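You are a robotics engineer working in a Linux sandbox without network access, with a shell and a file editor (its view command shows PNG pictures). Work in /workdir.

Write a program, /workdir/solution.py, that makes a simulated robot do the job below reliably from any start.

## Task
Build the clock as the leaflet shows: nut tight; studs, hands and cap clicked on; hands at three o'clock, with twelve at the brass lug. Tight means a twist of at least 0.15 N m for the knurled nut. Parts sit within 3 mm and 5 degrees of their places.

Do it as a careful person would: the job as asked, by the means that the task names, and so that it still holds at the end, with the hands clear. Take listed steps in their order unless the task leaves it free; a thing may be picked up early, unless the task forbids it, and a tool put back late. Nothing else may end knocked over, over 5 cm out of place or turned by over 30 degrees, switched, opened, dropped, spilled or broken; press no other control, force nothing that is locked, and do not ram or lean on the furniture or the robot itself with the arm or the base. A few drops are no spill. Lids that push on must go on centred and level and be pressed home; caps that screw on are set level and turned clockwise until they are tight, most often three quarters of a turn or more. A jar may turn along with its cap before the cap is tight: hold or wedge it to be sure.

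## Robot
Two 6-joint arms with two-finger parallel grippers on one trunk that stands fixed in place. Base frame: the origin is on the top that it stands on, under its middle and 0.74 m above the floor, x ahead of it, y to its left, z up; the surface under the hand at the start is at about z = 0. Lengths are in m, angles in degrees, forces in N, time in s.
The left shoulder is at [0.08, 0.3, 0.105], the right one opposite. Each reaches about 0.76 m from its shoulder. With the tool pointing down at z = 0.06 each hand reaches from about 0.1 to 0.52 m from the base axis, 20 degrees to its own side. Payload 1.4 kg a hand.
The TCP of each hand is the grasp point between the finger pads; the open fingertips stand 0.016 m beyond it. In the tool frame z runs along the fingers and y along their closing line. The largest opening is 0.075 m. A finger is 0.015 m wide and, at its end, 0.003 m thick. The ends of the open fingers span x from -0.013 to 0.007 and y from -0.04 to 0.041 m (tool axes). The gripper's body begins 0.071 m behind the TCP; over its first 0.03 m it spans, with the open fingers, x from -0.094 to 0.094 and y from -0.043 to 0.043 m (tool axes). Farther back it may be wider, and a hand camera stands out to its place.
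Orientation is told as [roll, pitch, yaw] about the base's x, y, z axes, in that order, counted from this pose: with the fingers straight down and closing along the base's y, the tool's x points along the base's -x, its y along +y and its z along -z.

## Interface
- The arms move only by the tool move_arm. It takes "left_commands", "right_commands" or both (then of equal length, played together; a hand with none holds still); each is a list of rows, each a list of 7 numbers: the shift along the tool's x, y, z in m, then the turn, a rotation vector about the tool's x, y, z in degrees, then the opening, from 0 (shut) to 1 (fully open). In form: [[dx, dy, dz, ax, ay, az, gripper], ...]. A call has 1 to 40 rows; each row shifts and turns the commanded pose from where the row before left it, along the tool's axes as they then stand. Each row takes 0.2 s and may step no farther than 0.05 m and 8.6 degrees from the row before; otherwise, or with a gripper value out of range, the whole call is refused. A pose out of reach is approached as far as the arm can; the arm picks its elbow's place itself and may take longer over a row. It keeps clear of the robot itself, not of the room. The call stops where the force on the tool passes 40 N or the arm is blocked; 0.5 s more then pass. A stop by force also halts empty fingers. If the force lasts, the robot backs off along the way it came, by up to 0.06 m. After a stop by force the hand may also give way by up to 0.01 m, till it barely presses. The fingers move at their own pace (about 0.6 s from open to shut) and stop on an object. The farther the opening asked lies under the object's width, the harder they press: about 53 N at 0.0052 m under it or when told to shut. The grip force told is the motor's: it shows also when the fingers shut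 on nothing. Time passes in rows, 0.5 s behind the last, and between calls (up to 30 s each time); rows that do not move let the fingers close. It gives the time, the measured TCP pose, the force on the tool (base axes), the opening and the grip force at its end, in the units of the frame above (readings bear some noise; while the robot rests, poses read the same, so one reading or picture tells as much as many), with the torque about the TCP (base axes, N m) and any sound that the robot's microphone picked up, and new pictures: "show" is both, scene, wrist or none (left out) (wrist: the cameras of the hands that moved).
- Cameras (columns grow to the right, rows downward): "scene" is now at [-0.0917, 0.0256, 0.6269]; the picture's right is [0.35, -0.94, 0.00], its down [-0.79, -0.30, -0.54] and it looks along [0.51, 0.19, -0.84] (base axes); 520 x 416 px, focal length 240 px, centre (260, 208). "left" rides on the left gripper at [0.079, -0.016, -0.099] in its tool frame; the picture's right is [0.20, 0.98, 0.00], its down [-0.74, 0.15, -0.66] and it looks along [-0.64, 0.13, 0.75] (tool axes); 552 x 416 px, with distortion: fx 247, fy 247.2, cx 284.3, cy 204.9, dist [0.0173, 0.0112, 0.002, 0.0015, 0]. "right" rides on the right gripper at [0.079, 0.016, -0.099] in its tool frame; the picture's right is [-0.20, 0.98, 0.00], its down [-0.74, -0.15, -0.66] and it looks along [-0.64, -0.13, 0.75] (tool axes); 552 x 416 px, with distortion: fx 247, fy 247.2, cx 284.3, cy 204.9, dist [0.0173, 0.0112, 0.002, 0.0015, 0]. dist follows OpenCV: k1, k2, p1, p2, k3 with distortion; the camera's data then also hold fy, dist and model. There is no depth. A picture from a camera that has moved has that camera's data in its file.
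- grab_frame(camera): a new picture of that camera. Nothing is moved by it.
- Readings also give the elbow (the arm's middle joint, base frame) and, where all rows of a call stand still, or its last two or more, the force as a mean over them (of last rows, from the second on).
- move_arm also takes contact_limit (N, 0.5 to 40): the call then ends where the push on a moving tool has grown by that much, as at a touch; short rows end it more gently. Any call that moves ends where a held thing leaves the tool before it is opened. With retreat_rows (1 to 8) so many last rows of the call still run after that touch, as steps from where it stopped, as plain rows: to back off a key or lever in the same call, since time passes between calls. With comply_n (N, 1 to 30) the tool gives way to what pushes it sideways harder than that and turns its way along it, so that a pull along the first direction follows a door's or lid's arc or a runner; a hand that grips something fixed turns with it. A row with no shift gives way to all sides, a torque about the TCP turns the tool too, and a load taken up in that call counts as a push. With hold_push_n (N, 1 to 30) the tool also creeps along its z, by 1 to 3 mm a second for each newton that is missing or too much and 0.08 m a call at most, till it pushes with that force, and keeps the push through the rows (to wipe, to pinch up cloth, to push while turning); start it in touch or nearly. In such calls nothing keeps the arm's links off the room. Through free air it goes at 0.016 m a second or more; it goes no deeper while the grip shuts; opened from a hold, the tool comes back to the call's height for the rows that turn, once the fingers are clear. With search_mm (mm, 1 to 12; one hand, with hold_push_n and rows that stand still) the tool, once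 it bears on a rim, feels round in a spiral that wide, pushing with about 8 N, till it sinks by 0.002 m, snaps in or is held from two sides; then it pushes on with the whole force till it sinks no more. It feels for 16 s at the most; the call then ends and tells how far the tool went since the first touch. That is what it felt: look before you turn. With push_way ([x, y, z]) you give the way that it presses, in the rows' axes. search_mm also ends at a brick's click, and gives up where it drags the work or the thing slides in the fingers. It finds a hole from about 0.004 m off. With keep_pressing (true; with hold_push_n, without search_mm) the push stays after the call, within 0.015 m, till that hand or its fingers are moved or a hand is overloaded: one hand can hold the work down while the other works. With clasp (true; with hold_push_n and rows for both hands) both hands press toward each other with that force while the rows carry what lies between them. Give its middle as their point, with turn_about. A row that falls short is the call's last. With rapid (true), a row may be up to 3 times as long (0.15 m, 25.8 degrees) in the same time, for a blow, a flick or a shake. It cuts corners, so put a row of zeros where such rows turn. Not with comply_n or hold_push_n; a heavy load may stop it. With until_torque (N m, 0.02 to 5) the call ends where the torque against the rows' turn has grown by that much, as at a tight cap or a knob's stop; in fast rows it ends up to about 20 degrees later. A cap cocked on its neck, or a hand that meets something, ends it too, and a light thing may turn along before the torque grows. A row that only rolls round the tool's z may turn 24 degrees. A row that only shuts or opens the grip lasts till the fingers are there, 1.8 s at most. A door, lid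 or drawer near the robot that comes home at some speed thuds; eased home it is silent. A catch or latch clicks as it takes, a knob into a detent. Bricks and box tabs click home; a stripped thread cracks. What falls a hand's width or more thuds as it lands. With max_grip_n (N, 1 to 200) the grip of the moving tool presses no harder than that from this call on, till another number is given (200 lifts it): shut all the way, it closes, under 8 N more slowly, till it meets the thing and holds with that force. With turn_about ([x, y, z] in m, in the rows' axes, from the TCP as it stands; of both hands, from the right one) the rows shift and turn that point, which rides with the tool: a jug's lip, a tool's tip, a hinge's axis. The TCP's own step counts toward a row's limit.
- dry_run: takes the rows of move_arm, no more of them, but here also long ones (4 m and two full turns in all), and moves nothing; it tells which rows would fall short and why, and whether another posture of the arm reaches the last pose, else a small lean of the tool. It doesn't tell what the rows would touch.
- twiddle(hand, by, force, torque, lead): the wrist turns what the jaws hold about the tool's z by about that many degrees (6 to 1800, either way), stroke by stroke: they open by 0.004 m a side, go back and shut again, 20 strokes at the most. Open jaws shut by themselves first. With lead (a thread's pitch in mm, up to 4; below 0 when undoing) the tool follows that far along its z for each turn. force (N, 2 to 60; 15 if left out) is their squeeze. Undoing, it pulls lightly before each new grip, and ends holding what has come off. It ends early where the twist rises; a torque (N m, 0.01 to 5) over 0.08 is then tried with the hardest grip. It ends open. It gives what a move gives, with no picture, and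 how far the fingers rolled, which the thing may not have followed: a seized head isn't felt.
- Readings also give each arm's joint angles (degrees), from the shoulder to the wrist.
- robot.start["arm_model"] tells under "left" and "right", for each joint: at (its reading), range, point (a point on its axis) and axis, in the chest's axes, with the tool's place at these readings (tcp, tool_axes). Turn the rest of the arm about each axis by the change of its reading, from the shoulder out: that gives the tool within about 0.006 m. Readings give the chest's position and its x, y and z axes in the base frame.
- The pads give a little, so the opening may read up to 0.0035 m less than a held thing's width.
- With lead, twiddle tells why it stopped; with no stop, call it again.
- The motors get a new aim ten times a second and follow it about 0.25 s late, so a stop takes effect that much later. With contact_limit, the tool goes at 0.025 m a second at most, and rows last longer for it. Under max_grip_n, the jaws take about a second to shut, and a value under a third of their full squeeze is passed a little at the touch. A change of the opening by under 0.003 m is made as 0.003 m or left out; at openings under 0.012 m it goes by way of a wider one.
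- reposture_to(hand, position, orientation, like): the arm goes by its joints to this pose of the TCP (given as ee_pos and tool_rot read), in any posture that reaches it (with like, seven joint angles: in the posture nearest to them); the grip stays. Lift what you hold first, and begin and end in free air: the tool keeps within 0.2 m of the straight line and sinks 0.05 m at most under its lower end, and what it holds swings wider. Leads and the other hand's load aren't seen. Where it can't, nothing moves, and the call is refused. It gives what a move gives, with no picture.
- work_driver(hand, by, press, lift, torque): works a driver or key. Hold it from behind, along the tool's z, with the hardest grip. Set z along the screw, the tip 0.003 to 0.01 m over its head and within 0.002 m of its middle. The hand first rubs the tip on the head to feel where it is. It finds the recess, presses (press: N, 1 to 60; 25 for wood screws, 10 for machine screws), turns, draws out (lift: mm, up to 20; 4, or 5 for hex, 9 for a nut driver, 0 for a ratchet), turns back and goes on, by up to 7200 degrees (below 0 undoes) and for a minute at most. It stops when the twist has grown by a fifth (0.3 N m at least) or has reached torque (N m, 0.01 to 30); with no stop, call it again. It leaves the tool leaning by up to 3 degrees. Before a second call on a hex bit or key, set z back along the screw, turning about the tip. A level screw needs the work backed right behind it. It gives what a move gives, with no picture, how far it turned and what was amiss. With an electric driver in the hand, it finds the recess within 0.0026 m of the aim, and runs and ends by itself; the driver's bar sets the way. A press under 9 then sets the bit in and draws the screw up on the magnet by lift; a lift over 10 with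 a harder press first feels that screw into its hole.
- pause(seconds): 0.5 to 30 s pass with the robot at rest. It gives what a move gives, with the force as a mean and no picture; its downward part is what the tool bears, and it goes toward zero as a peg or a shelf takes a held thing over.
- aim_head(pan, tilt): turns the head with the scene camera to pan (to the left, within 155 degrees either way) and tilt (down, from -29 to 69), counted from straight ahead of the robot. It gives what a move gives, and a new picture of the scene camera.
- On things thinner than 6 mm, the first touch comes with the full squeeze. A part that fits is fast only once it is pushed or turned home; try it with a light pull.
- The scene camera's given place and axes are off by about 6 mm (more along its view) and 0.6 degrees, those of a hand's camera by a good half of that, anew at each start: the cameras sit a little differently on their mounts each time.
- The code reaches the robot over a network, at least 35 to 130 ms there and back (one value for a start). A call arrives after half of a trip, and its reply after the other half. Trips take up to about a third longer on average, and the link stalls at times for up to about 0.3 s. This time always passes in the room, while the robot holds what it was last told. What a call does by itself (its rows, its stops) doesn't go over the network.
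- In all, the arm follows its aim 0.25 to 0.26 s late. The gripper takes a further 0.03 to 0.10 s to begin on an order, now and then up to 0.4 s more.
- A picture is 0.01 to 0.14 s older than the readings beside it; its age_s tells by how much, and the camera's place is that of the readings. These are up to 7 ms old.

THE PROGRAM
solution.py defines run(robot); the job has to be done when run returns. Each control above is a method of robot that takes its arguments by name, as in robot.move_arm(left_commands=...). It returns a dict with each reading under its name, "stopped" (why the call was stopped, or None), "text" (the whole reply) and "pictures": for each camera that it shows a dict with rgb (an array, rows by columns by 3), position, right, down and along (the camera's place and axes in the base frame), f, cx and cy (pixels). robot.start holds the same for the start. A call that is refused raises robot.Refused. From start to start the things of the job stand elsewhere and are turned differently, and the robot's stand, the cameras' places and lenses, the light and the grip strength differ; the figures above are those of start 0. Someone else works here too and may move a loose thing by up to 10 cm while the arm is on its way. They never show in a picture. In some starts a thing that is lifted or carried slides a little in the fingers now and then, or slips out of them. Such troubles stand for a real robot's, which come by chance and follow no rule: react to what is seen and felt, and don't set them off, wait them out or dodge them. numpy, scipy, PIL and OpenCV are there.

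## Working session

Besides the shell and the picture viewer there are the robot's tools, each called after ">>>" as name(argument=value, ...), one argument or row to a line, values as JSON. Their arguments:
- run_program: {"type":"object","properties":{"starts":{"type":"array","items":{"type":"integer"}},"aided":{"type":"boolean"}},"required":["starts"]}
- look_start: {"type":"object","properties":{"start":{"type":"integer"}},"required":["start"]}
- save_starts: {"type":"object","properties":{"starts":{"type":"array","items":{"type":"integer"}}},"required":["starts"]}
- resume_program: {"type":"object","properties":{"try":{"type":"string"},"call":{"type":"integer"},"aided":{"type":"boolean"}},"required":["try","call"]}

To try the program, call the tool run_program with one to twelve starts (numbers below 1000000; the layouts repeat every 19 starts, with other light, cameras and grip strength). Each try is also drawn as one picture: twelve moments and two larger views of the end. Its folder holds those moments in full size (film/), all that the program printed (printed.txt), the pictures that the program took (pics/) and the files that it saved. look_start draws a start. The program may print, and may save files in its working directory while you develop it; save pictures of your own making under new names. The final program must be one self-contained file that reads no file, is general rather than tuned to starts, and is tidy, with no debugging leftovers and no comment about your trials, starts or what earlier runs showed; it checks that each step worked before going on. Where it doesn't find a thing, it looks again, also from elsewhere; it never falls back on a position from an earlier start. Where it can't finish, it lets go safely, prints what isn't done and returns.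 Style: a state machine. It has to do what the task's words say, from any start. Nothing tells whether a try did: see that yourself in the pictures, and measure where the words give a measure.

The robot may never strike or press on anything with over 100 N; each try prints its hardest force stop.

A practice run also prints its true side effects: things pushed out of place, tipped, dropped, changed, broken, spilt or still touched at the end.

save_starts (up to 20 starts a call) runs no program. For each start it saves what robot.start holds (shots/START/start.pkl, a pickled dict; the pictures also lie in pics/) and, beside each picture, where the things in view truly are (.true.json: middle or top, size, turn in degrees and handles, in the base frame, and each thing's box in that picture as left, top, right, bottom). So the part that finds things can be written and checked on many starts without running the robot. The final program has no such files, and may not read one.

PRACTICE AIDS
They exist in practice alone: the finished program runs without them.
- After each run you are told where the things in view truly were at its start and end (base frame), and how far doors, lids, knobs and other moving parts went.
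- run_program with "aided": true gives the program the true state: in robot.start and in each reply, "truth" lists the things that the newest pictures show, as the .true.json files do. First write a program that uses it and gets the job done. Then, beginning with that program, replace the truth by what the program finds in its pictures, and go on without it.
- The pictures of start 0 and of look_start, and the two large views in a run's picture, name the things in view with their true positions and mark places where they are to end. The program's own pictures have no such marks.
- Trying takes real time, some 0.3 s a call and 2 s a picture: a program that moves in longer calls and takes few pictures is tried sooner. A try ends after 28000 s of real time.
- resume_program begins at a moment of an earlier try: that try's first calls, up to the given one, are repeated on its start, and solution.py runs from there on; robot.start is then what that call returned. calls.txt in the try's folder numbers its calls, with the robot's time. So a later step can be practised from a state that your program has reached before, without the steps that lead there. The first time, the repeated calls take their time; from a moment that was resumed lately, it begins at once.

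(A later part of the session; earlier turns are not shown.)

View /workdir/pics/a.png

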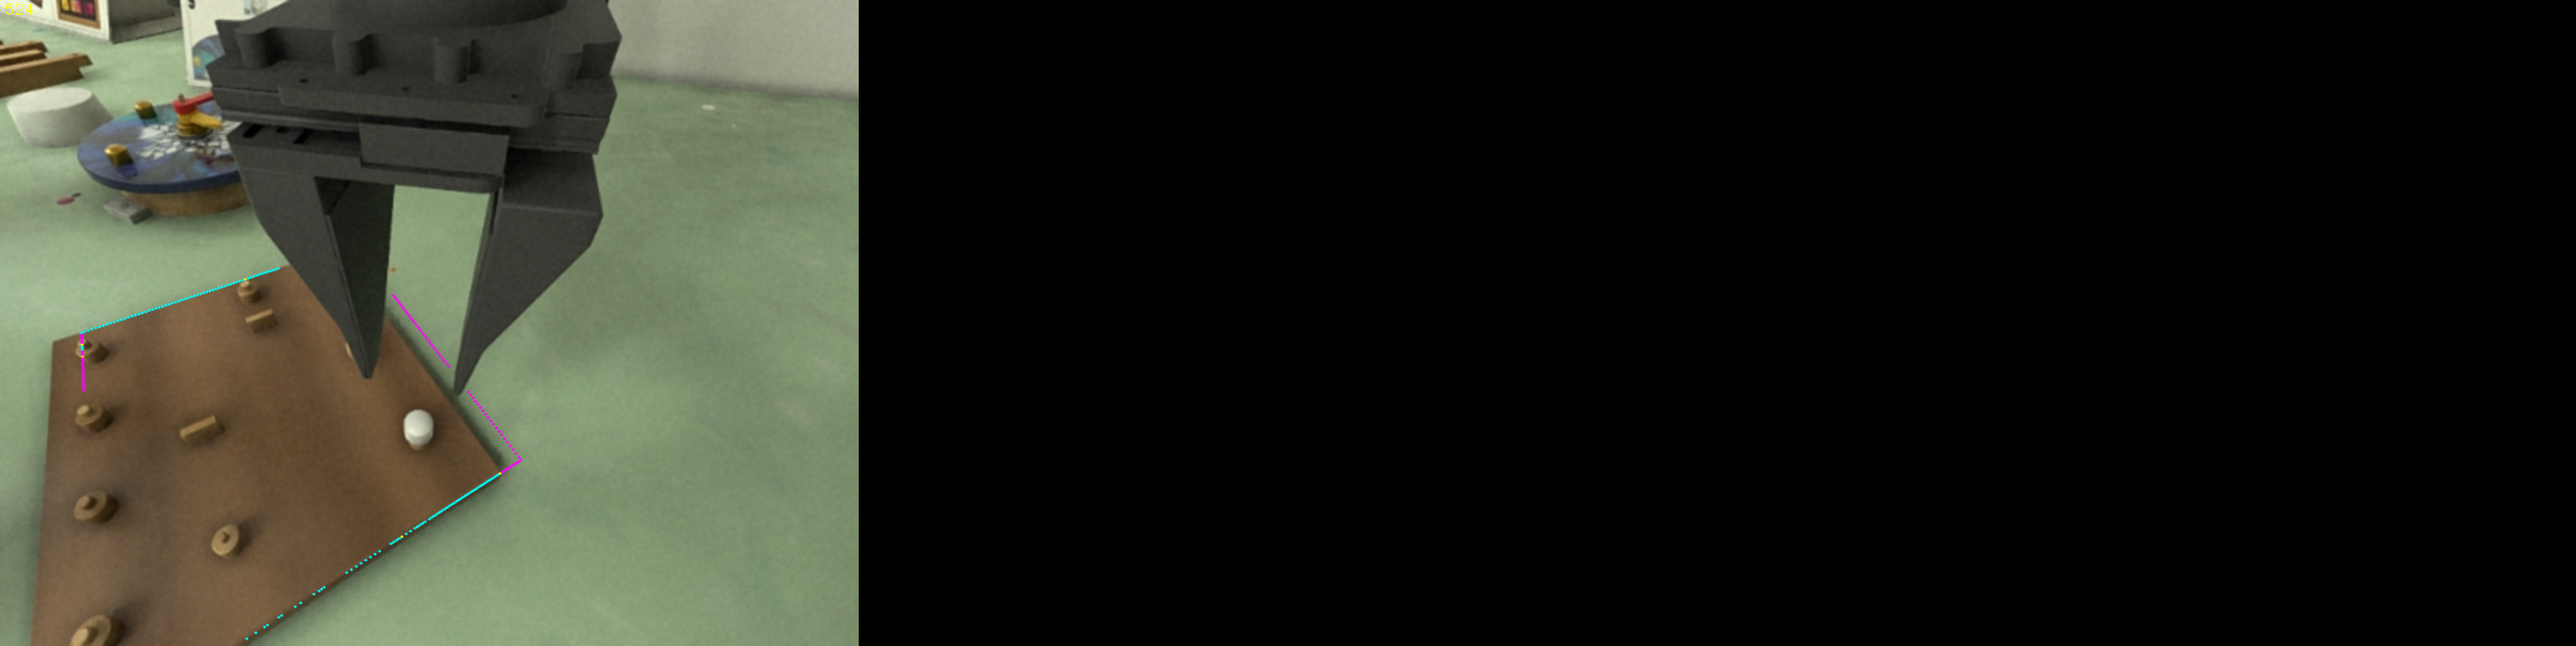

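```bash
cd /workdir && ls && ls src dev && wc -l src/*.py && cat dev/build.sh && cat src/a_geom.py src/b_vision.py
```

```text
dev
pics
runs
shots
solution.py
src
start0
dev:
base.py
board.pkl
build.sh
case.pkl
core.py
layouts.py
mont.py
rec.py
show.py
sub.py
t1.py
t10.py
t11.py
t12.py
t13.py
t14.py
t15.py
t16.py
t17.py
t18.py
t19.py
t2.py
t20.py
t21.py
t3.py
t4.py
t5.py
t6.py
t7.py
t8.py
t9.py
tail.sh
vis0.py
x1.py
x2.py
x3.py
x4.py
x5.py
x6.py
x6lib.py
x7.py
x8.py
x9.py
xcommon.py
xskip.py

src:
a_geom.py
b_vision.py
c_models.py
c_survey.py
d_arm.py
e_bench.py
f_rig.py
g_job.py
  101 src/a_geom.py
  214 src/b_vision.py
  147 src/c_models.py
   41 src/c_survey.py
  337 src/d_arm.py
  215 src/e_bench.py
  130 src/f_rig.py
  422 src/g_job.py
 1607 total
#!/bin/bash
# usage: [RESUME=path] [STOP=expr] build.sh [extra.py...]
cd /workdir; (cat src/*.py; echo; echo "RESUME = '$RESUME'"; echo "STOP = lambda job, st: ${STOP:-False}"; cat "$@" /dev/null; cat dev/rec.py) > solution.py; python -c "import ast;ast.parse(open('/workdir/solution.py').read())"
from collections import namedtuple
from enum import Enum, auto
from itertools import product

import cv2
import numpy as np
from scipy.spatial.transform import Rotation

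MM = 0.001
DEG = np.pi / 180
UP = np.array([0, 0, 1.0])
TOOL_DOWN = np.diag([-1.0, 1.0, -1.0])


# ---------------------------------------------------------------- geometry

def rotation(vector):
    return cv2.Rodrigues(np.asarray(vector, float))[0]


def rotation_vector(matrix):
    return Rotation.from_matrix(matrix[:3, :3]).as_rotvec()


def frame(place=(0, 0, 0), axes=np.eye(3)):
    pose = np.eye(4)
    pose[:3, :3], pose[:3, 3] = axes, place
    return pose


def shift(x=0.0, y=0.0, z=0.0):
    return frame((x, y, z))


def turn(x=0.0, y=0.0, z=0.0):
    return frame(axes=rotation((x, y, z)))


def at(x, y, z=0.0, yaw=0.0):
    """A level pose, given in mm and degrees."""
    return shift(x * MM, y * MM, z * MM) @ turn(z=yaw * DEG)


def inverse(pose):
    return frame(-pose[:3, :3].T @ pose[:3, 3], pose[:3, :3].T)


def carry(pose, points):
    return np.asarray(points, float) @ pose[:3, :3].T + pose[:3, 3]


def nudge(pose, step):
    """The pose shifted by step[:3] and turned by step[3:], both in its own axes."""
    return pose @ frame(step[:3], rotation(step[3:]))


def difference(start, end):
    """The step that nudges start to end."""
    between = inverse(start) @ end
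    return np.r_[between[:3, 3], rotation_vector(between)]


def heading(pose):
    return np.arctan2(pose[1, 0], pose[0, 0])


def tilt(pose):
    return float(np.arccos(np.clip(pose[2, 2], -1, 1)))


def levelled(pose):
    return frame(pose[:3, 3]) @ turn(z=heading(pose))


def level(yaw):
    return np.array([np.cos(yaw), np.sin(yaw), 0.0])


def wrap(angle, period=2 * np.pi):
    return (angle + period / 2) % period - period / 2


def norm(vector):
    return float(np.linalg.norm(vector))


def post_gaps(balls, posts):
    """The least distance between balls (x, y, z, radius) and upright cylinders (x, y, radius, top)."""
    across = np.linalg.norm(balls[:, None, :2] - posts[:, :2], axis=2) - posts[:, 2]
    above = balls[:, 2:3] - posts[:, 3]
    return (np.hypot(np.maximum(across, 0), np.maximum(above, 0)) - balls[:, 3:]).min(initial=1)


def ball_gaps(balls, others):
    return (np.linalg.norm(balls[:, None, :3] - others[:, :3], axis=2) - balls[:, 3:] - others[:, 3]).min()


def square_up(columns):
    u, _, vt = np.linalg.svd(np.array(columns, float).T)
    return u @ vt


# ---------------------------------------------------------------- pictures

class Picture:
    """One camera picture, colour-balanced on the green table top, with its lens and pose."""

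    def __init__(self, data):
        self.pose = frame(data['position'], square_up([data['right'], data['down'], data['along']]))
        self.focal = np.array([data['f'], data.get('fy', data['f'])], float)
        self.middle = np.array([data['cx'], data['cy']]) - 0.5
        self.lens = np.array(data.get('dist', [0] * 5), float)
        raw = np.asarray(data['rgb'], np.float32)
        self.height, self.width = raw.shape[:2]
        self.rgb = cv2.GaussianBlur(raw * self._balance(raw), (0, 0), 0.6)
        self.cover = []
        self._slopes = None

    @staticmethod
    def _balance(raw):
        pixels = cv2.blur(raw, (5, 5))[::4, ::4].reshape(-1, 3) + 1
        tint = np.log(pixels[:, [0, 2]] / pixels[:, [1]])
        green = (pixels[:, 1] > 45) & (tint.sum(1) < -0.25) & (tint.max(1) < 0.02) & (tint.min(1) > -0.55)
        if green.sum() < 200:
            return np.ones(3, np.float32)
        return (PAINT['table'] / np.median(pixels[green] / pixels[green][:, [1]], 0)
                / np.percentile(pixels[green, 1], 70)).astype(np.float32)

    def project(self, points):
        local = (np.asarray(points, float) - self.pose[:3, 3]) @ self.pose[:3, :3]
        x, y = np.moveaxis(local[..., :2] / np.maximum(local[..., 2:], 0.005), -1, 0)
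        k1, k2, p1, p2, k3 = self.lens
        r2 = np.minimum(x * x + y * y, 4)
        gain = 1 + r2 * (k1 + r2 * (k2 + r2 * k3))
        return np.stack([x * gain + 2 * p1 * x * y + p2 * (r2 + 2 * x * x),
                         y * gain + 2 * p2 * x * y + p1 * (r2 + 2 * y * y)], -1) * self.focal + self.middle

    def on_plane(self, pixels, z):
        """Where the rays through these pixels meet the level plane at height z."""
        flat = (np.asarray(pixels, float).reshape(-1, 1, 2) - self.middle) / self.focal
        flat = cv2.undistortPoints(flat, np.eye(3), self.lens).reshape(-1, 2)
        rays = np.c_[flat, np.ones(len(flat))] @ self.pose[:3, :3].T
        return self.pose[:3, 3] + rays * ((z - self.pose[2, 3]) / np.minimum(rays[:, 2:], -1e-3))

    def inside(self, pixels, border=3):
        return ((pixels >= border) & (pixels < [self.width - border, self.height - border])).all(-1)

    def sample(self, pixels, image=None):
        grid = pixels.astype(np.float32)
        return cv2.remap(self.rgb if image is None else image, grid[..., 0], grid[..., 1],
                         cv2.INTER_LINEAR, borderMode=cv2.BORDER_REPLICATE)

    def slopes(self):
        """Colour gradients along columns and rows, relative to the local brightness."""
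        if self._slopes is None:
            soft = cv2.GaussianBlur(self.rgb, (0, 0), 1.2)
            level = soft.mean(2, keepdims=True) + 8
            self._slopes = np.dstack([np.gradient(soft, axis=1), np.gradient(soft, axis=0)]) / level
        return self._slopes


# ---------------------------------------------------------------- fitting models to pictures

Solid = namedtuple('Solid', 'corners paint traced convex', defaults=(True, True))
Edges = namedtuple('Edges', 'points pixels normals probes paints')
Fit = namedtuple('Fit', 'pose quality count weight')


def fill(mask, outline, value):
    cv2.fillPoly(mask, [np.round(np.clip(outline, -3000, 3000) * 16).astype(np.int32)], value, shift=4)


def silhouette(picture, points, convex=True):
    """The outline of a convex solid or of a flat polygon, as indices and as pixels."""
    pixels = picture.project(points)
    if convex:
        order = cv2.convexHull(pixels.astype(np.float32), returnPoints=False)[:, 0]
    else:
        order = np.arange(len(pixels))[::1 if cv2.contourArea(pixels.astype(np.float32), True) > 0 else -1]
    return order, pixels[order]


def cover_mask(picture):
    """Pixels that the gripper hides, or may hide."""
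    mask = np.zeros((picture.height, picture.width), np.uint8)
    for points in picture.cover:
        fill(mask, silhouette(picture, points)[1], 1)
    return cv2.dilate(mask, np.ones((5, 5), np.uint8)) > 0


def colour_probe(inner, outer):
    """Weights on R, G, B that give about 1 for the step between two paints, whatever the light."""
    lighter = np.clip(np.log(inner.sum() / outer.sum()), -1, 1)
    probe = inner / norm(inner) - outer / norm(outer) + 0.12 * lighter
    return probe * ((inner + outer).mean() / 2 + 8) / (probe @ (inner - outer))


def visible_edges(picture, solids, pose, ground='table', spacing=2.0):
    """Points on the outlines of convex solids, painted in their order, with the colour step at each."""
    labels = np.zeros((picture.height, picture.width), np.uint8)
    outlines = []
    for number, solid in enumerate(solids, 1):
        order, outline = silhouette(picture, carry(pose, solid.corners), solid.convex)
        fill(labels, outline, number)
        outlines.append((solid.corners[order], outline))
    if picture.cover:
        labels[cover_mask(picture)] = 255
    paints = [ground] + [solid.paint for solid in solids]
    found = []
    for number, (solid, (corners, outline)) in enumerate(zip(solids, outlines), 1):
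        if not solid.traced:
            continue
        sides = np.roll(outline, -1, 0) - outline
        lengths = np.hypot(*sides.T) + 1e-9
        ends = np.cumsum(lengths)
        along = np.arange(spacing / 2, min(ends[-1], 3000), spacing)
        side = np.searchsorted(ends, along)
        share = (1 - (ends[side] - along) / lengths[side])[:, None]
        points = corners[side] * (1 - share) + np.roll(corners, -1, 0)[side] * share
        normals = sides[side, ::-1] * [1, -1] / lengths[side, None]
        pixels = picture.project(carry(pose, points))
        shown = picture.inside(pixels, 4)
        points, pixels, normals = points[shown], pixels[shown], normals[shown]
        inner, outer = (labels[tuple(np.round(pixels + reach * normals).astype(int).T[::-1])] for reach in (-1, 2))
        for behind in np.unique(outer[(inner == number) & (outer < number)]):
            other = paints[behind]
            if other is not None and other != solid.paint:
                pick = (inner == number) & (outer == behind)
                probe = colour_probe(PAINT[solid.paint], PAINT[other])
                found.append((points[pick], pixels[pick], normals[pick], np.tile(probe, (pick.sum(), 1)),
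                              np.full(pick.sum(), number - 1)))
    if not found:
        return None
    return Edges(*map(np.concatenate, zip(*found)))


def edge_offsets(picture, edges, pixels, window):
    """How far along its normal each edge lies from where it is expected, and how plain it is."""
    steps = np.arange(-2 * window - 2, 2 * window + 2.1, 0.5)
    colours = picture.sample(pixels[:, None] + steps[:, None] * edges.normals[:, None])
    profile = np.einsum('nsc,nc->ns', colours, edges.probes)
    level = colours.mean(2)
    step = profile[:, :-4] - profile[:, 4:]
    before, here, after = step[:, :-2], step[:, 1:-1], step[:, 2:]
    strength = here / ((level[:, 1:-5] + level[:, 5:-1]) / 2 + 8)
    where = steps[3:-3] + 0.25 * (before - after) / np.minimum(before + after - 2 * here, -1e-6)
    plain = np.where((here >= before) & (here > after), np.clip(strength / 0.4, 0, 1), 0)
    best = np.argmax(plain ** 2 * np.exp(-0.5 * np.minimum((where / window) ** 2, 50)), 1)
    rows = np.arange(len(best))
    return np.clip(where[rows, best], -50, 50), plain[rows, best]


def slide(picture, edges, reach):
    """The shift in the picture, within reach pixels, that best lays the edges on it, and its score."""
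    slopes = np.pad(picture.slopes(), ((reach, reach), (reach, reach), (0, 0)))
    total = np.zeros((2 * reach + 1, 2 * reach + 1), np.float32)
    chosen = np.arange(0, len(edges.pixels), 1 + len(edges.pixels) // 250)
    for i in chosen:
        column, row = np.round(edges.pixels[i]).astype(int)
        weights = -np.outer(edges.normals[i], edges.probes[i]).ravel().astype(np.float32)
        total += np.clip(slopes[row:row + 2 * reach + 1, column:column + 2 * reach + 1] @ weights / 0.14, 0, 1)
    row, column = np.unravel_index(total.argmax(), total.shape)
    return np.array([column - reach, row - reach], float), total.max() / len(chosen)


def fit_model(picture, solids, guess, spread, reach=0, ground='table'):
    """The pose of a model, near a guess that may be off by spread (three shifts, three turns)."""
    spread = np.asarray(spread, float)
    step = np.zeros(6)

    def linearise(edges):
        pixels = picture.project(carry(nudge(guess, step * spread), edges.points))
        moved = [picture.project(carry(nudge(guess, (step + 0.01 * unit) * spread), edges.points))
                 for unit in np.eye(6)]
        return pixels, np.stack(moved, -1) / 0.01 - pixels[..., None] / 0.01

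    if reach:
        edges = visible_edges(picture, solids, guess, ground)
        if edges is None:
            return Fit(guess, 0.0, 0, np.zeros((6, 6)))
        offset, _ = slide(picture, edges, reach)
        motion = linearise(edges)[1].mean(0)
        step = motion.T @ np.linalg.solve(motion @ motion.T + 0.25 * np.eye(2), offset)
    for window in (4, 3, 2, 1.5, 1, 1):
        edges = visible_edges(picture, solids, nudge(guess, step * spread), ground)
        if edges is None:
            return Fit(guess, 0.0, 0, np.zeros((6, 6)))
        pixels, motion = linearise(edges)
        offsets, plain = edge_offsets(picture, edges, pixels, window)
        rates = np.einsum('nk,nkj->nj', edges.normals, motion)
        change = np.zeros(6)
        for _ in range(5):
            misfit = offsets - rates @ change
            weights = plain ** 2 / (1 + (misfit / (0.6 * window)) ** 2) ** 2
            weight = rates.T * weights @ rates
            change = np.linalg.solve(weight + np.eye(6), rates.T @ (weights * offsets) - step)
        step = step + change
    quality = float(np.mean(np.minimum(1.5 * plain, 1) * (np.abs(misfit) < 1.2)))
    return Fit(nudge(guess, step * spread), quality, len(plain), weight / np.outer(spread, spread))



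def recognise(picture, solids, guesses, spread, reach, ground='table'):
    """The best fit from the three most promising of many guesses."""
    def promise(guess):
        edges = visible_edges(picture, solids, guess, ground)
        return 0 if edges is None else slide(picture, edges, reach)[1] * min(1, len(edges.pixels) / 20)

    guesses = sorted(guesses, key=promise, reverse=True)[:3]
    return max((fit_model(picture, solids, guess, spread, reach, ground) for guess in guesses),
               key=lambda fit: fit.quality)


def turnings(pose, step, span=180):
    return [pose @ turn(z=angle * DEG) for angle in np.arange(-span, span, step)]
```

```bash
cd /workdir && cat src/c_models.py src/c_survey.py
```

```text
# ---------------------------------------------------------------- what the things look like (sizes in mm)

PAINT = {name: np.array(rgb, float) for name, rgb in dict(
    table=(118, 135, 103), wood=(132, 109, 69), wall=(104, 93, 60), floor=(100, 80, 50), dark=(44, 33, 22),
    grey=(120, 122, 109), brass=(112, 85, 24), black=(42, 43, 38), blue=(28, 54, 76), hole=(30, 33, 27),
    board=(83, 65, 43), edge=(60, 56, 38), white=(155, 159, 142), steel=(85, 89, 78), red=(145, 43, 35),
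    yellow=(165, 138, 40), orange=(134, 91, 46), mirror=(60, 62, 56)).items()}

FLOOR, GUIDE_TOP, RIM, FACE_TOP, PIN_TOP = 10, 19, 26, 34, 41
COLLAR_TOP, SLEEVE_TOP, SHAFT_TOP = 45, 52, 63
PINS = [(64, 0), (0, -64), (-64, 0), (0, 64)]
FINGERTIP = 15


def sheet(outline, z):
    return np.c_[outline, np.full(len(outline), z)] * MM


def prism(outline, low, high):
    return np.vstack([sheet(outline, low), sheet(outline, high)])


def ring(radius, x=0.0, y=0.0):
    angles = np.linspace(0, 2 * np.pi, 96 if radius > 20 else 32, endpoint=False)
    return np.c_[x + radius * np.cos(angles), y + radius * np.sin(angles)]


def oblong(x0, x1, y0, y1):
    return np.array([(x0, y0), (x1, y0), (x1, y1), (x0, y1)], float)


def cylinder(radius, low, high, x=0.0, y=0.0):
    return prism(ring(radius, x, y), low, high)


def domed(radius, low, shoulder, top_radius, top, x=0.0, y=0.0):
    return np.vstack([cylinder(radius, low, shoulder, x, y), sheet(ring(top_radius, x, y), top)])


def block(x0, x1, y0, y1, low, high):
    return prism(oblong(x0, x1, y0, y1), low, high)


def placed(solids, pose):
    return [solid._replace(corners=carry(pose, solid.corners)) for solid in solids]


def untraced(solids):
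    return [solid._replace(traced=False) for solid in solids]


def clock_hand(paint, length, shoulder, half_width):
    outline = np.array([(0, -half_width), (shoulder, -half_width), (length, 0), (shoulder, half_width),
                        (0, half_width)])
    return [Solid(prism(outline, 2, 4.7), paint), Solid(cylinder(8, 0, 6), paint)]


CLAMPS = ([Solid(sheet(oblong(70, 112, -13, 13), 2.5), 'brass')]
          + [Solid(sheet(oblong(84, 116, 12.8 * side, 28.8 * side), 7.5), 'grey') for side in (-1, 1)]
          + [Solid(carry(turn(z=angle * DEG), sheet(oblong(73, 89, -16, 16), 7.5)), 'grey')
             for angle in (60, 180, 300)])
TUB = [Solid(cylinder(72, 0, RIM), 'wall', False), Solid(sheet(ring(60), RIM), 'floor', False)]
GUIDES = [Solid(block(x0 * along - 4, 36.2 * along - 4, y0 * across, 32.2 * across, FLOOR + 0.6, GUIDE_TOP), 'dark')
          for along in (-1, 1) for across in (-1, 1) for x0, y0 in ((32.6, 15.2), (20.8, 28.6))]
RIM_BAND = [Solid(sheet(np.vstack([ring(72), [(72, 0), (56.7, 0)], ring(56.7)[::-1]]), RIM), 'wood', convex=False)]
CASE_PINS = [Solid(domed(2.8, RIM, PIN_TOP - 0.5, 1.8, PIN_TOP + 0.5, x, y), 'brass') for x, y in PINS]
CASE = CLAMPS + TUB + GUIDES + RIM_BAND + CASE_PINS
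BOARD = [Solid(block(-90, 90, -81.5, 81.5, 0, 7), 'edge', False),
         Solid(sheet(oblong(-90, 90, -81.5, 81.5), 7), 'board')]
MOVEMENT_BOX = [Solid(block(-35.45, 27.4, -27.5, 27.5, 0.4, 16), 'black'),
                Solid(sheet(np.array([(25.7, 0), (15.2, 7.3), (15.2, -7.3)]), 16), 'white'),
                Solid(sheet(oblong(-33.6, -19.2, -12.3, 24.8), 16), 'grey'),
                Solid(sheet(oblong(-33.6, -19.2, -24.8, -12.3), 16), 'orange')]
SPINDLE = [Solid(cylinder(4.75, 16, 34.8), 'brass'), Solid(cylinder(3.25, 34.8, 41.6), 'white'),
           Solid(cylinder(2, 41.6, 52.9), 'steel')]
MOVEMENT = MOVEMENT_BOX + SPINDLE
FACE = ([Solid(cylinder(85, 0, 8), 'blue')] + [Solid(sheet(ring(3.6, x, y), 8), 'hole') for x, y in PINS]
        + [Solid(sheet(ring(20), 8), 'white', False), Solid(sheet(ring(5.3), 8), 'hole')])
WASHER = [Solid(sheet(ring(13.8), 3), 'mirror')]
NUT = [Solid(cylinder(11.3, 0, 6), 'brass')]
STUD = [Solid(domed(6.8, 0, 8.8, 5.5, 10), 'brass')]
HOUR_HAND = clock_hand('yellow', 42, 30, 6)
MINUTE_HAND = clock_hand('red', 68, 55.5, 4.5)
CAP = [Solid(domed(6.2, 0, 6.7, 5.1, 8.3), 'white')]

Part = namedtuple('Part', 'model width hold stock seat ledges probe')
"""width: between the fingers; hold: of the fingertips above its bottom; stock: its place on the peg board;
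seat: its place in the case; ledges: heights above the seat where it can catch on its way down;
probe: how far off the middle it is sure to rest on the first ledge."""
PARTS = {
    'movement': Part(MOVEMENT, 56, 3, None, at(0, 0, FLOOR), (9,), 0),
    'face': Part(FACE, 8, 2, None, at(0, 0, RIM), (), 0),
    'washer': Part(WASHER, 28, -1, at(-60, 58.8, 16), at(0, 0, FACE_TOP), (29, 18, 11), 8),
    'nut': Part(NUT, 23, 1, at(0, 58.8, 16), at(0, 0, 37), (26, 15), 7),
    **{'stud at %d' % hour: Part(STUD, 14, 3, at(x, -61.4, 16), at(*pin, FACE_TOP), (7,), 4.5)
       for hour, x, pin in zip((12, 3, 6, 9), (-66, -22, 22, 66), PINS)},
    'hour hand': Part(HOUR_HAND, 16, 1.5, at(-70, 18.4, 16), at(0, 0, COLLAR_TOP, -90), (18, 7), 5),
    'minute hand': Part(MINUTE_HAND, 16, 1.5, at(60, -21.4, 16, 180), at(0, 0, SLEEVE_TOP), (11,), 4.5),
    'cap': Part(CAP, 12, 2.5, at(60, 58.8, 16), at(0, 0, 58), (5,), 3.5)}
HANDS = ('hour hand', 'minute hand')
POINTED = ('movement', *HANDS)


def resting(name, place):
    """The pose of a part on a flat top: a hand tips over until its point touches."""
    droop = {'hour hand': 3.5 * DEG, 'minute hand': 2 * DEG}.get(name, 0.0)
    return levelled(place) @ shift(z=8 * MM * droop) @ turn(y=droop)


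def clock(fitted):
    """The case with these parts on it."""
    def seated(name):
        return placed(PARTS[name].model, PARTS[name].seat) if name in fitted else []

    def spindle(index, low):
        piece = placed(SPINDLE, PARTS['movement'].seat)[index]
        return [piece._replace(corners=np.maximum(piece.corners, (-1, -1, low * MM)))]

    if 'face' not in fitted:
        return CLAMPS + TUB + GUIDES + RIM_BAND + seated('movement') + CASE_PINS
    solids = seated('face')
    for name, (x, y) in zip(list(PARTS)[4:8], PINS):
        solids += seated(name) or [Solid(domed(2.8, FACE_TOP, PIN_TOP - 0.5, 1.8, PIN_TOP + 0.5, x, y), 'brass')]
    solids += seated('washer') + (seated('nut') or spindle(0, 37 if 'washer' in fitted else FACE_TOP))
    solids += seated('hour hand') or spindle(1, COLLAR_TOP)
    return solids + seated('minute hand') + (seated('cap') or spindle(2, 58 if 'minute hand' in fitted else 0))


def fingertips(opening):
    """The ends of both fingers, in the tool frame."""
    corners = [(6.5, 0, 13.5), (5, 0, 15), (-5.4, 0, 15), (6.5, 2.4, 13.5), (5, 2.4, 15), (-5.4, 2.4, 15),
               (6.5, 0, -10), (-26.8, 0, -10), (5.9, 7, -10), (-26.8, 9, -10)]
    return [Solid(np.array([(x, side * (opening / 2 / MM + 0.2 + y), z) for x, y, z in corners]) * MM, 'black')
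            for side in (-1, 1)]


def gripper_shape(opening, tips=True):
    """Convex pieces of the gripper, in the tool frame."""
    pieces = [block(-90, 20, -65, 65, -100, -58)]
    sections = [(-10, -28, 9), (-30, -46, 16), (-60, -60, 27)]
    for side in (-1, 1):
        for pair in zip(sections, sections[1:]):
            pieces.append(np.array([(x, side * (opening / 2 / MM + y), z) for z, far, thick in pair
                                    for x in (7, far) for y in (0, thick)]) * MM)
    return pieces + [solid.corners for solid in fingertips(opening) if tips]


# ---------------------------------------------------------------- finding things roughly, by colour and outline

def colour_mask(picture, kind):
    """Where the picture shows one kind of surface."""
    rgb = picture.rgb + 2
    red, blue, light = np.log(rgb[..., 0] / rgb[..., 1]), np.log(rgb[..., 2] / rgb[..., 1]), rgb.mean(2)
    masks = {'brown': (red > 0.06) & (blue < -0.25) & (light > 30),
             'blue': (blue - red > 0.25) & (red < -0.2),
             'black': (light < 62) & (abs(red) < 0.2) & (abs(blue + 0.1) < 0.25),
             'pale': (light > 85) & (red > -0.075) & (blue > -0.22)}
    return masks[kind] & ~cover_mask(picture)


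def find_outline(picture, kind, outline, height, headings=(0,), area=(0.1, 0.62, -0.42, 0.48), count=3):
    """Poses at which an outline (mm) lying at this height is filled and its surroundings are not, the best first."""
    cell = 3 * MM
    reach = int(np.abs(outline).max() * 1.42 * MM / cell) + 8
    xs, ys = (np.arange(low - reach * cell, high + reach * cell, cell) for low, high in (area[:2], area[2:]))
    pixels = picture.project(np.stack(np.meshgrid(xs, ys, [height * MM], indexing='ij'), -1)[:, :, 0])
    plan = picture.sample(pixels, colour_mask(picture, kind).astype(np.float32)) * picture.inside(pixels)
    scores = []
    for yaw in headings:
        inner = np.zeros((2 * reach + 1, 2 * reach + 1), np.uint8)
        fill(inner, (outline @ rotation((0, 0, yaw))[:2, :2].T * MM / cell)[:, ::-1] + reach, 1)
        outer = cv2.dilate(inner, cv2.getStructuringElement(cv2.MORPH_ELLIPSE, (13, 13))) - inner
        scores.append(cv2.filter2D(plan, -1, inner / inner.sum() - outer / outer.sum())[reach:-reach, reach:-reach])
    best, found = np.max(scores, 0), []
    for _ in range(count):
        i, j = np.unravel_index(best.argmax(), best.shape)
        yaw = headings[np.argmax([score[i, j] for score in scores])]
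        found.append((float(best[i, j]), shift(xs[i + reach], ys[j + reach]) @ turn(z=yaw)))
        cv2.circle(best, (int(j), int(i)), reach // 2, -1, -1)
    return found


OUTLINES = {'case': ('brown', ring(73), 20, [0]),
            'board': ('brown', oblong(-90, 90, -81.5, 81.5), 7, np.arange(-180, 0, 3) * DEG),
            'face': ('blue', ring(85), 36, [0]),
            'movement': ('black', oblong(-33, 33, -30, 30), 10, np.arange(0, 90, 15) * DEG),
            'leaflet': ('pale', oblong(0, 30, -215, 215), 0, np.arange(-30, 31, 2) * DEG)}
```

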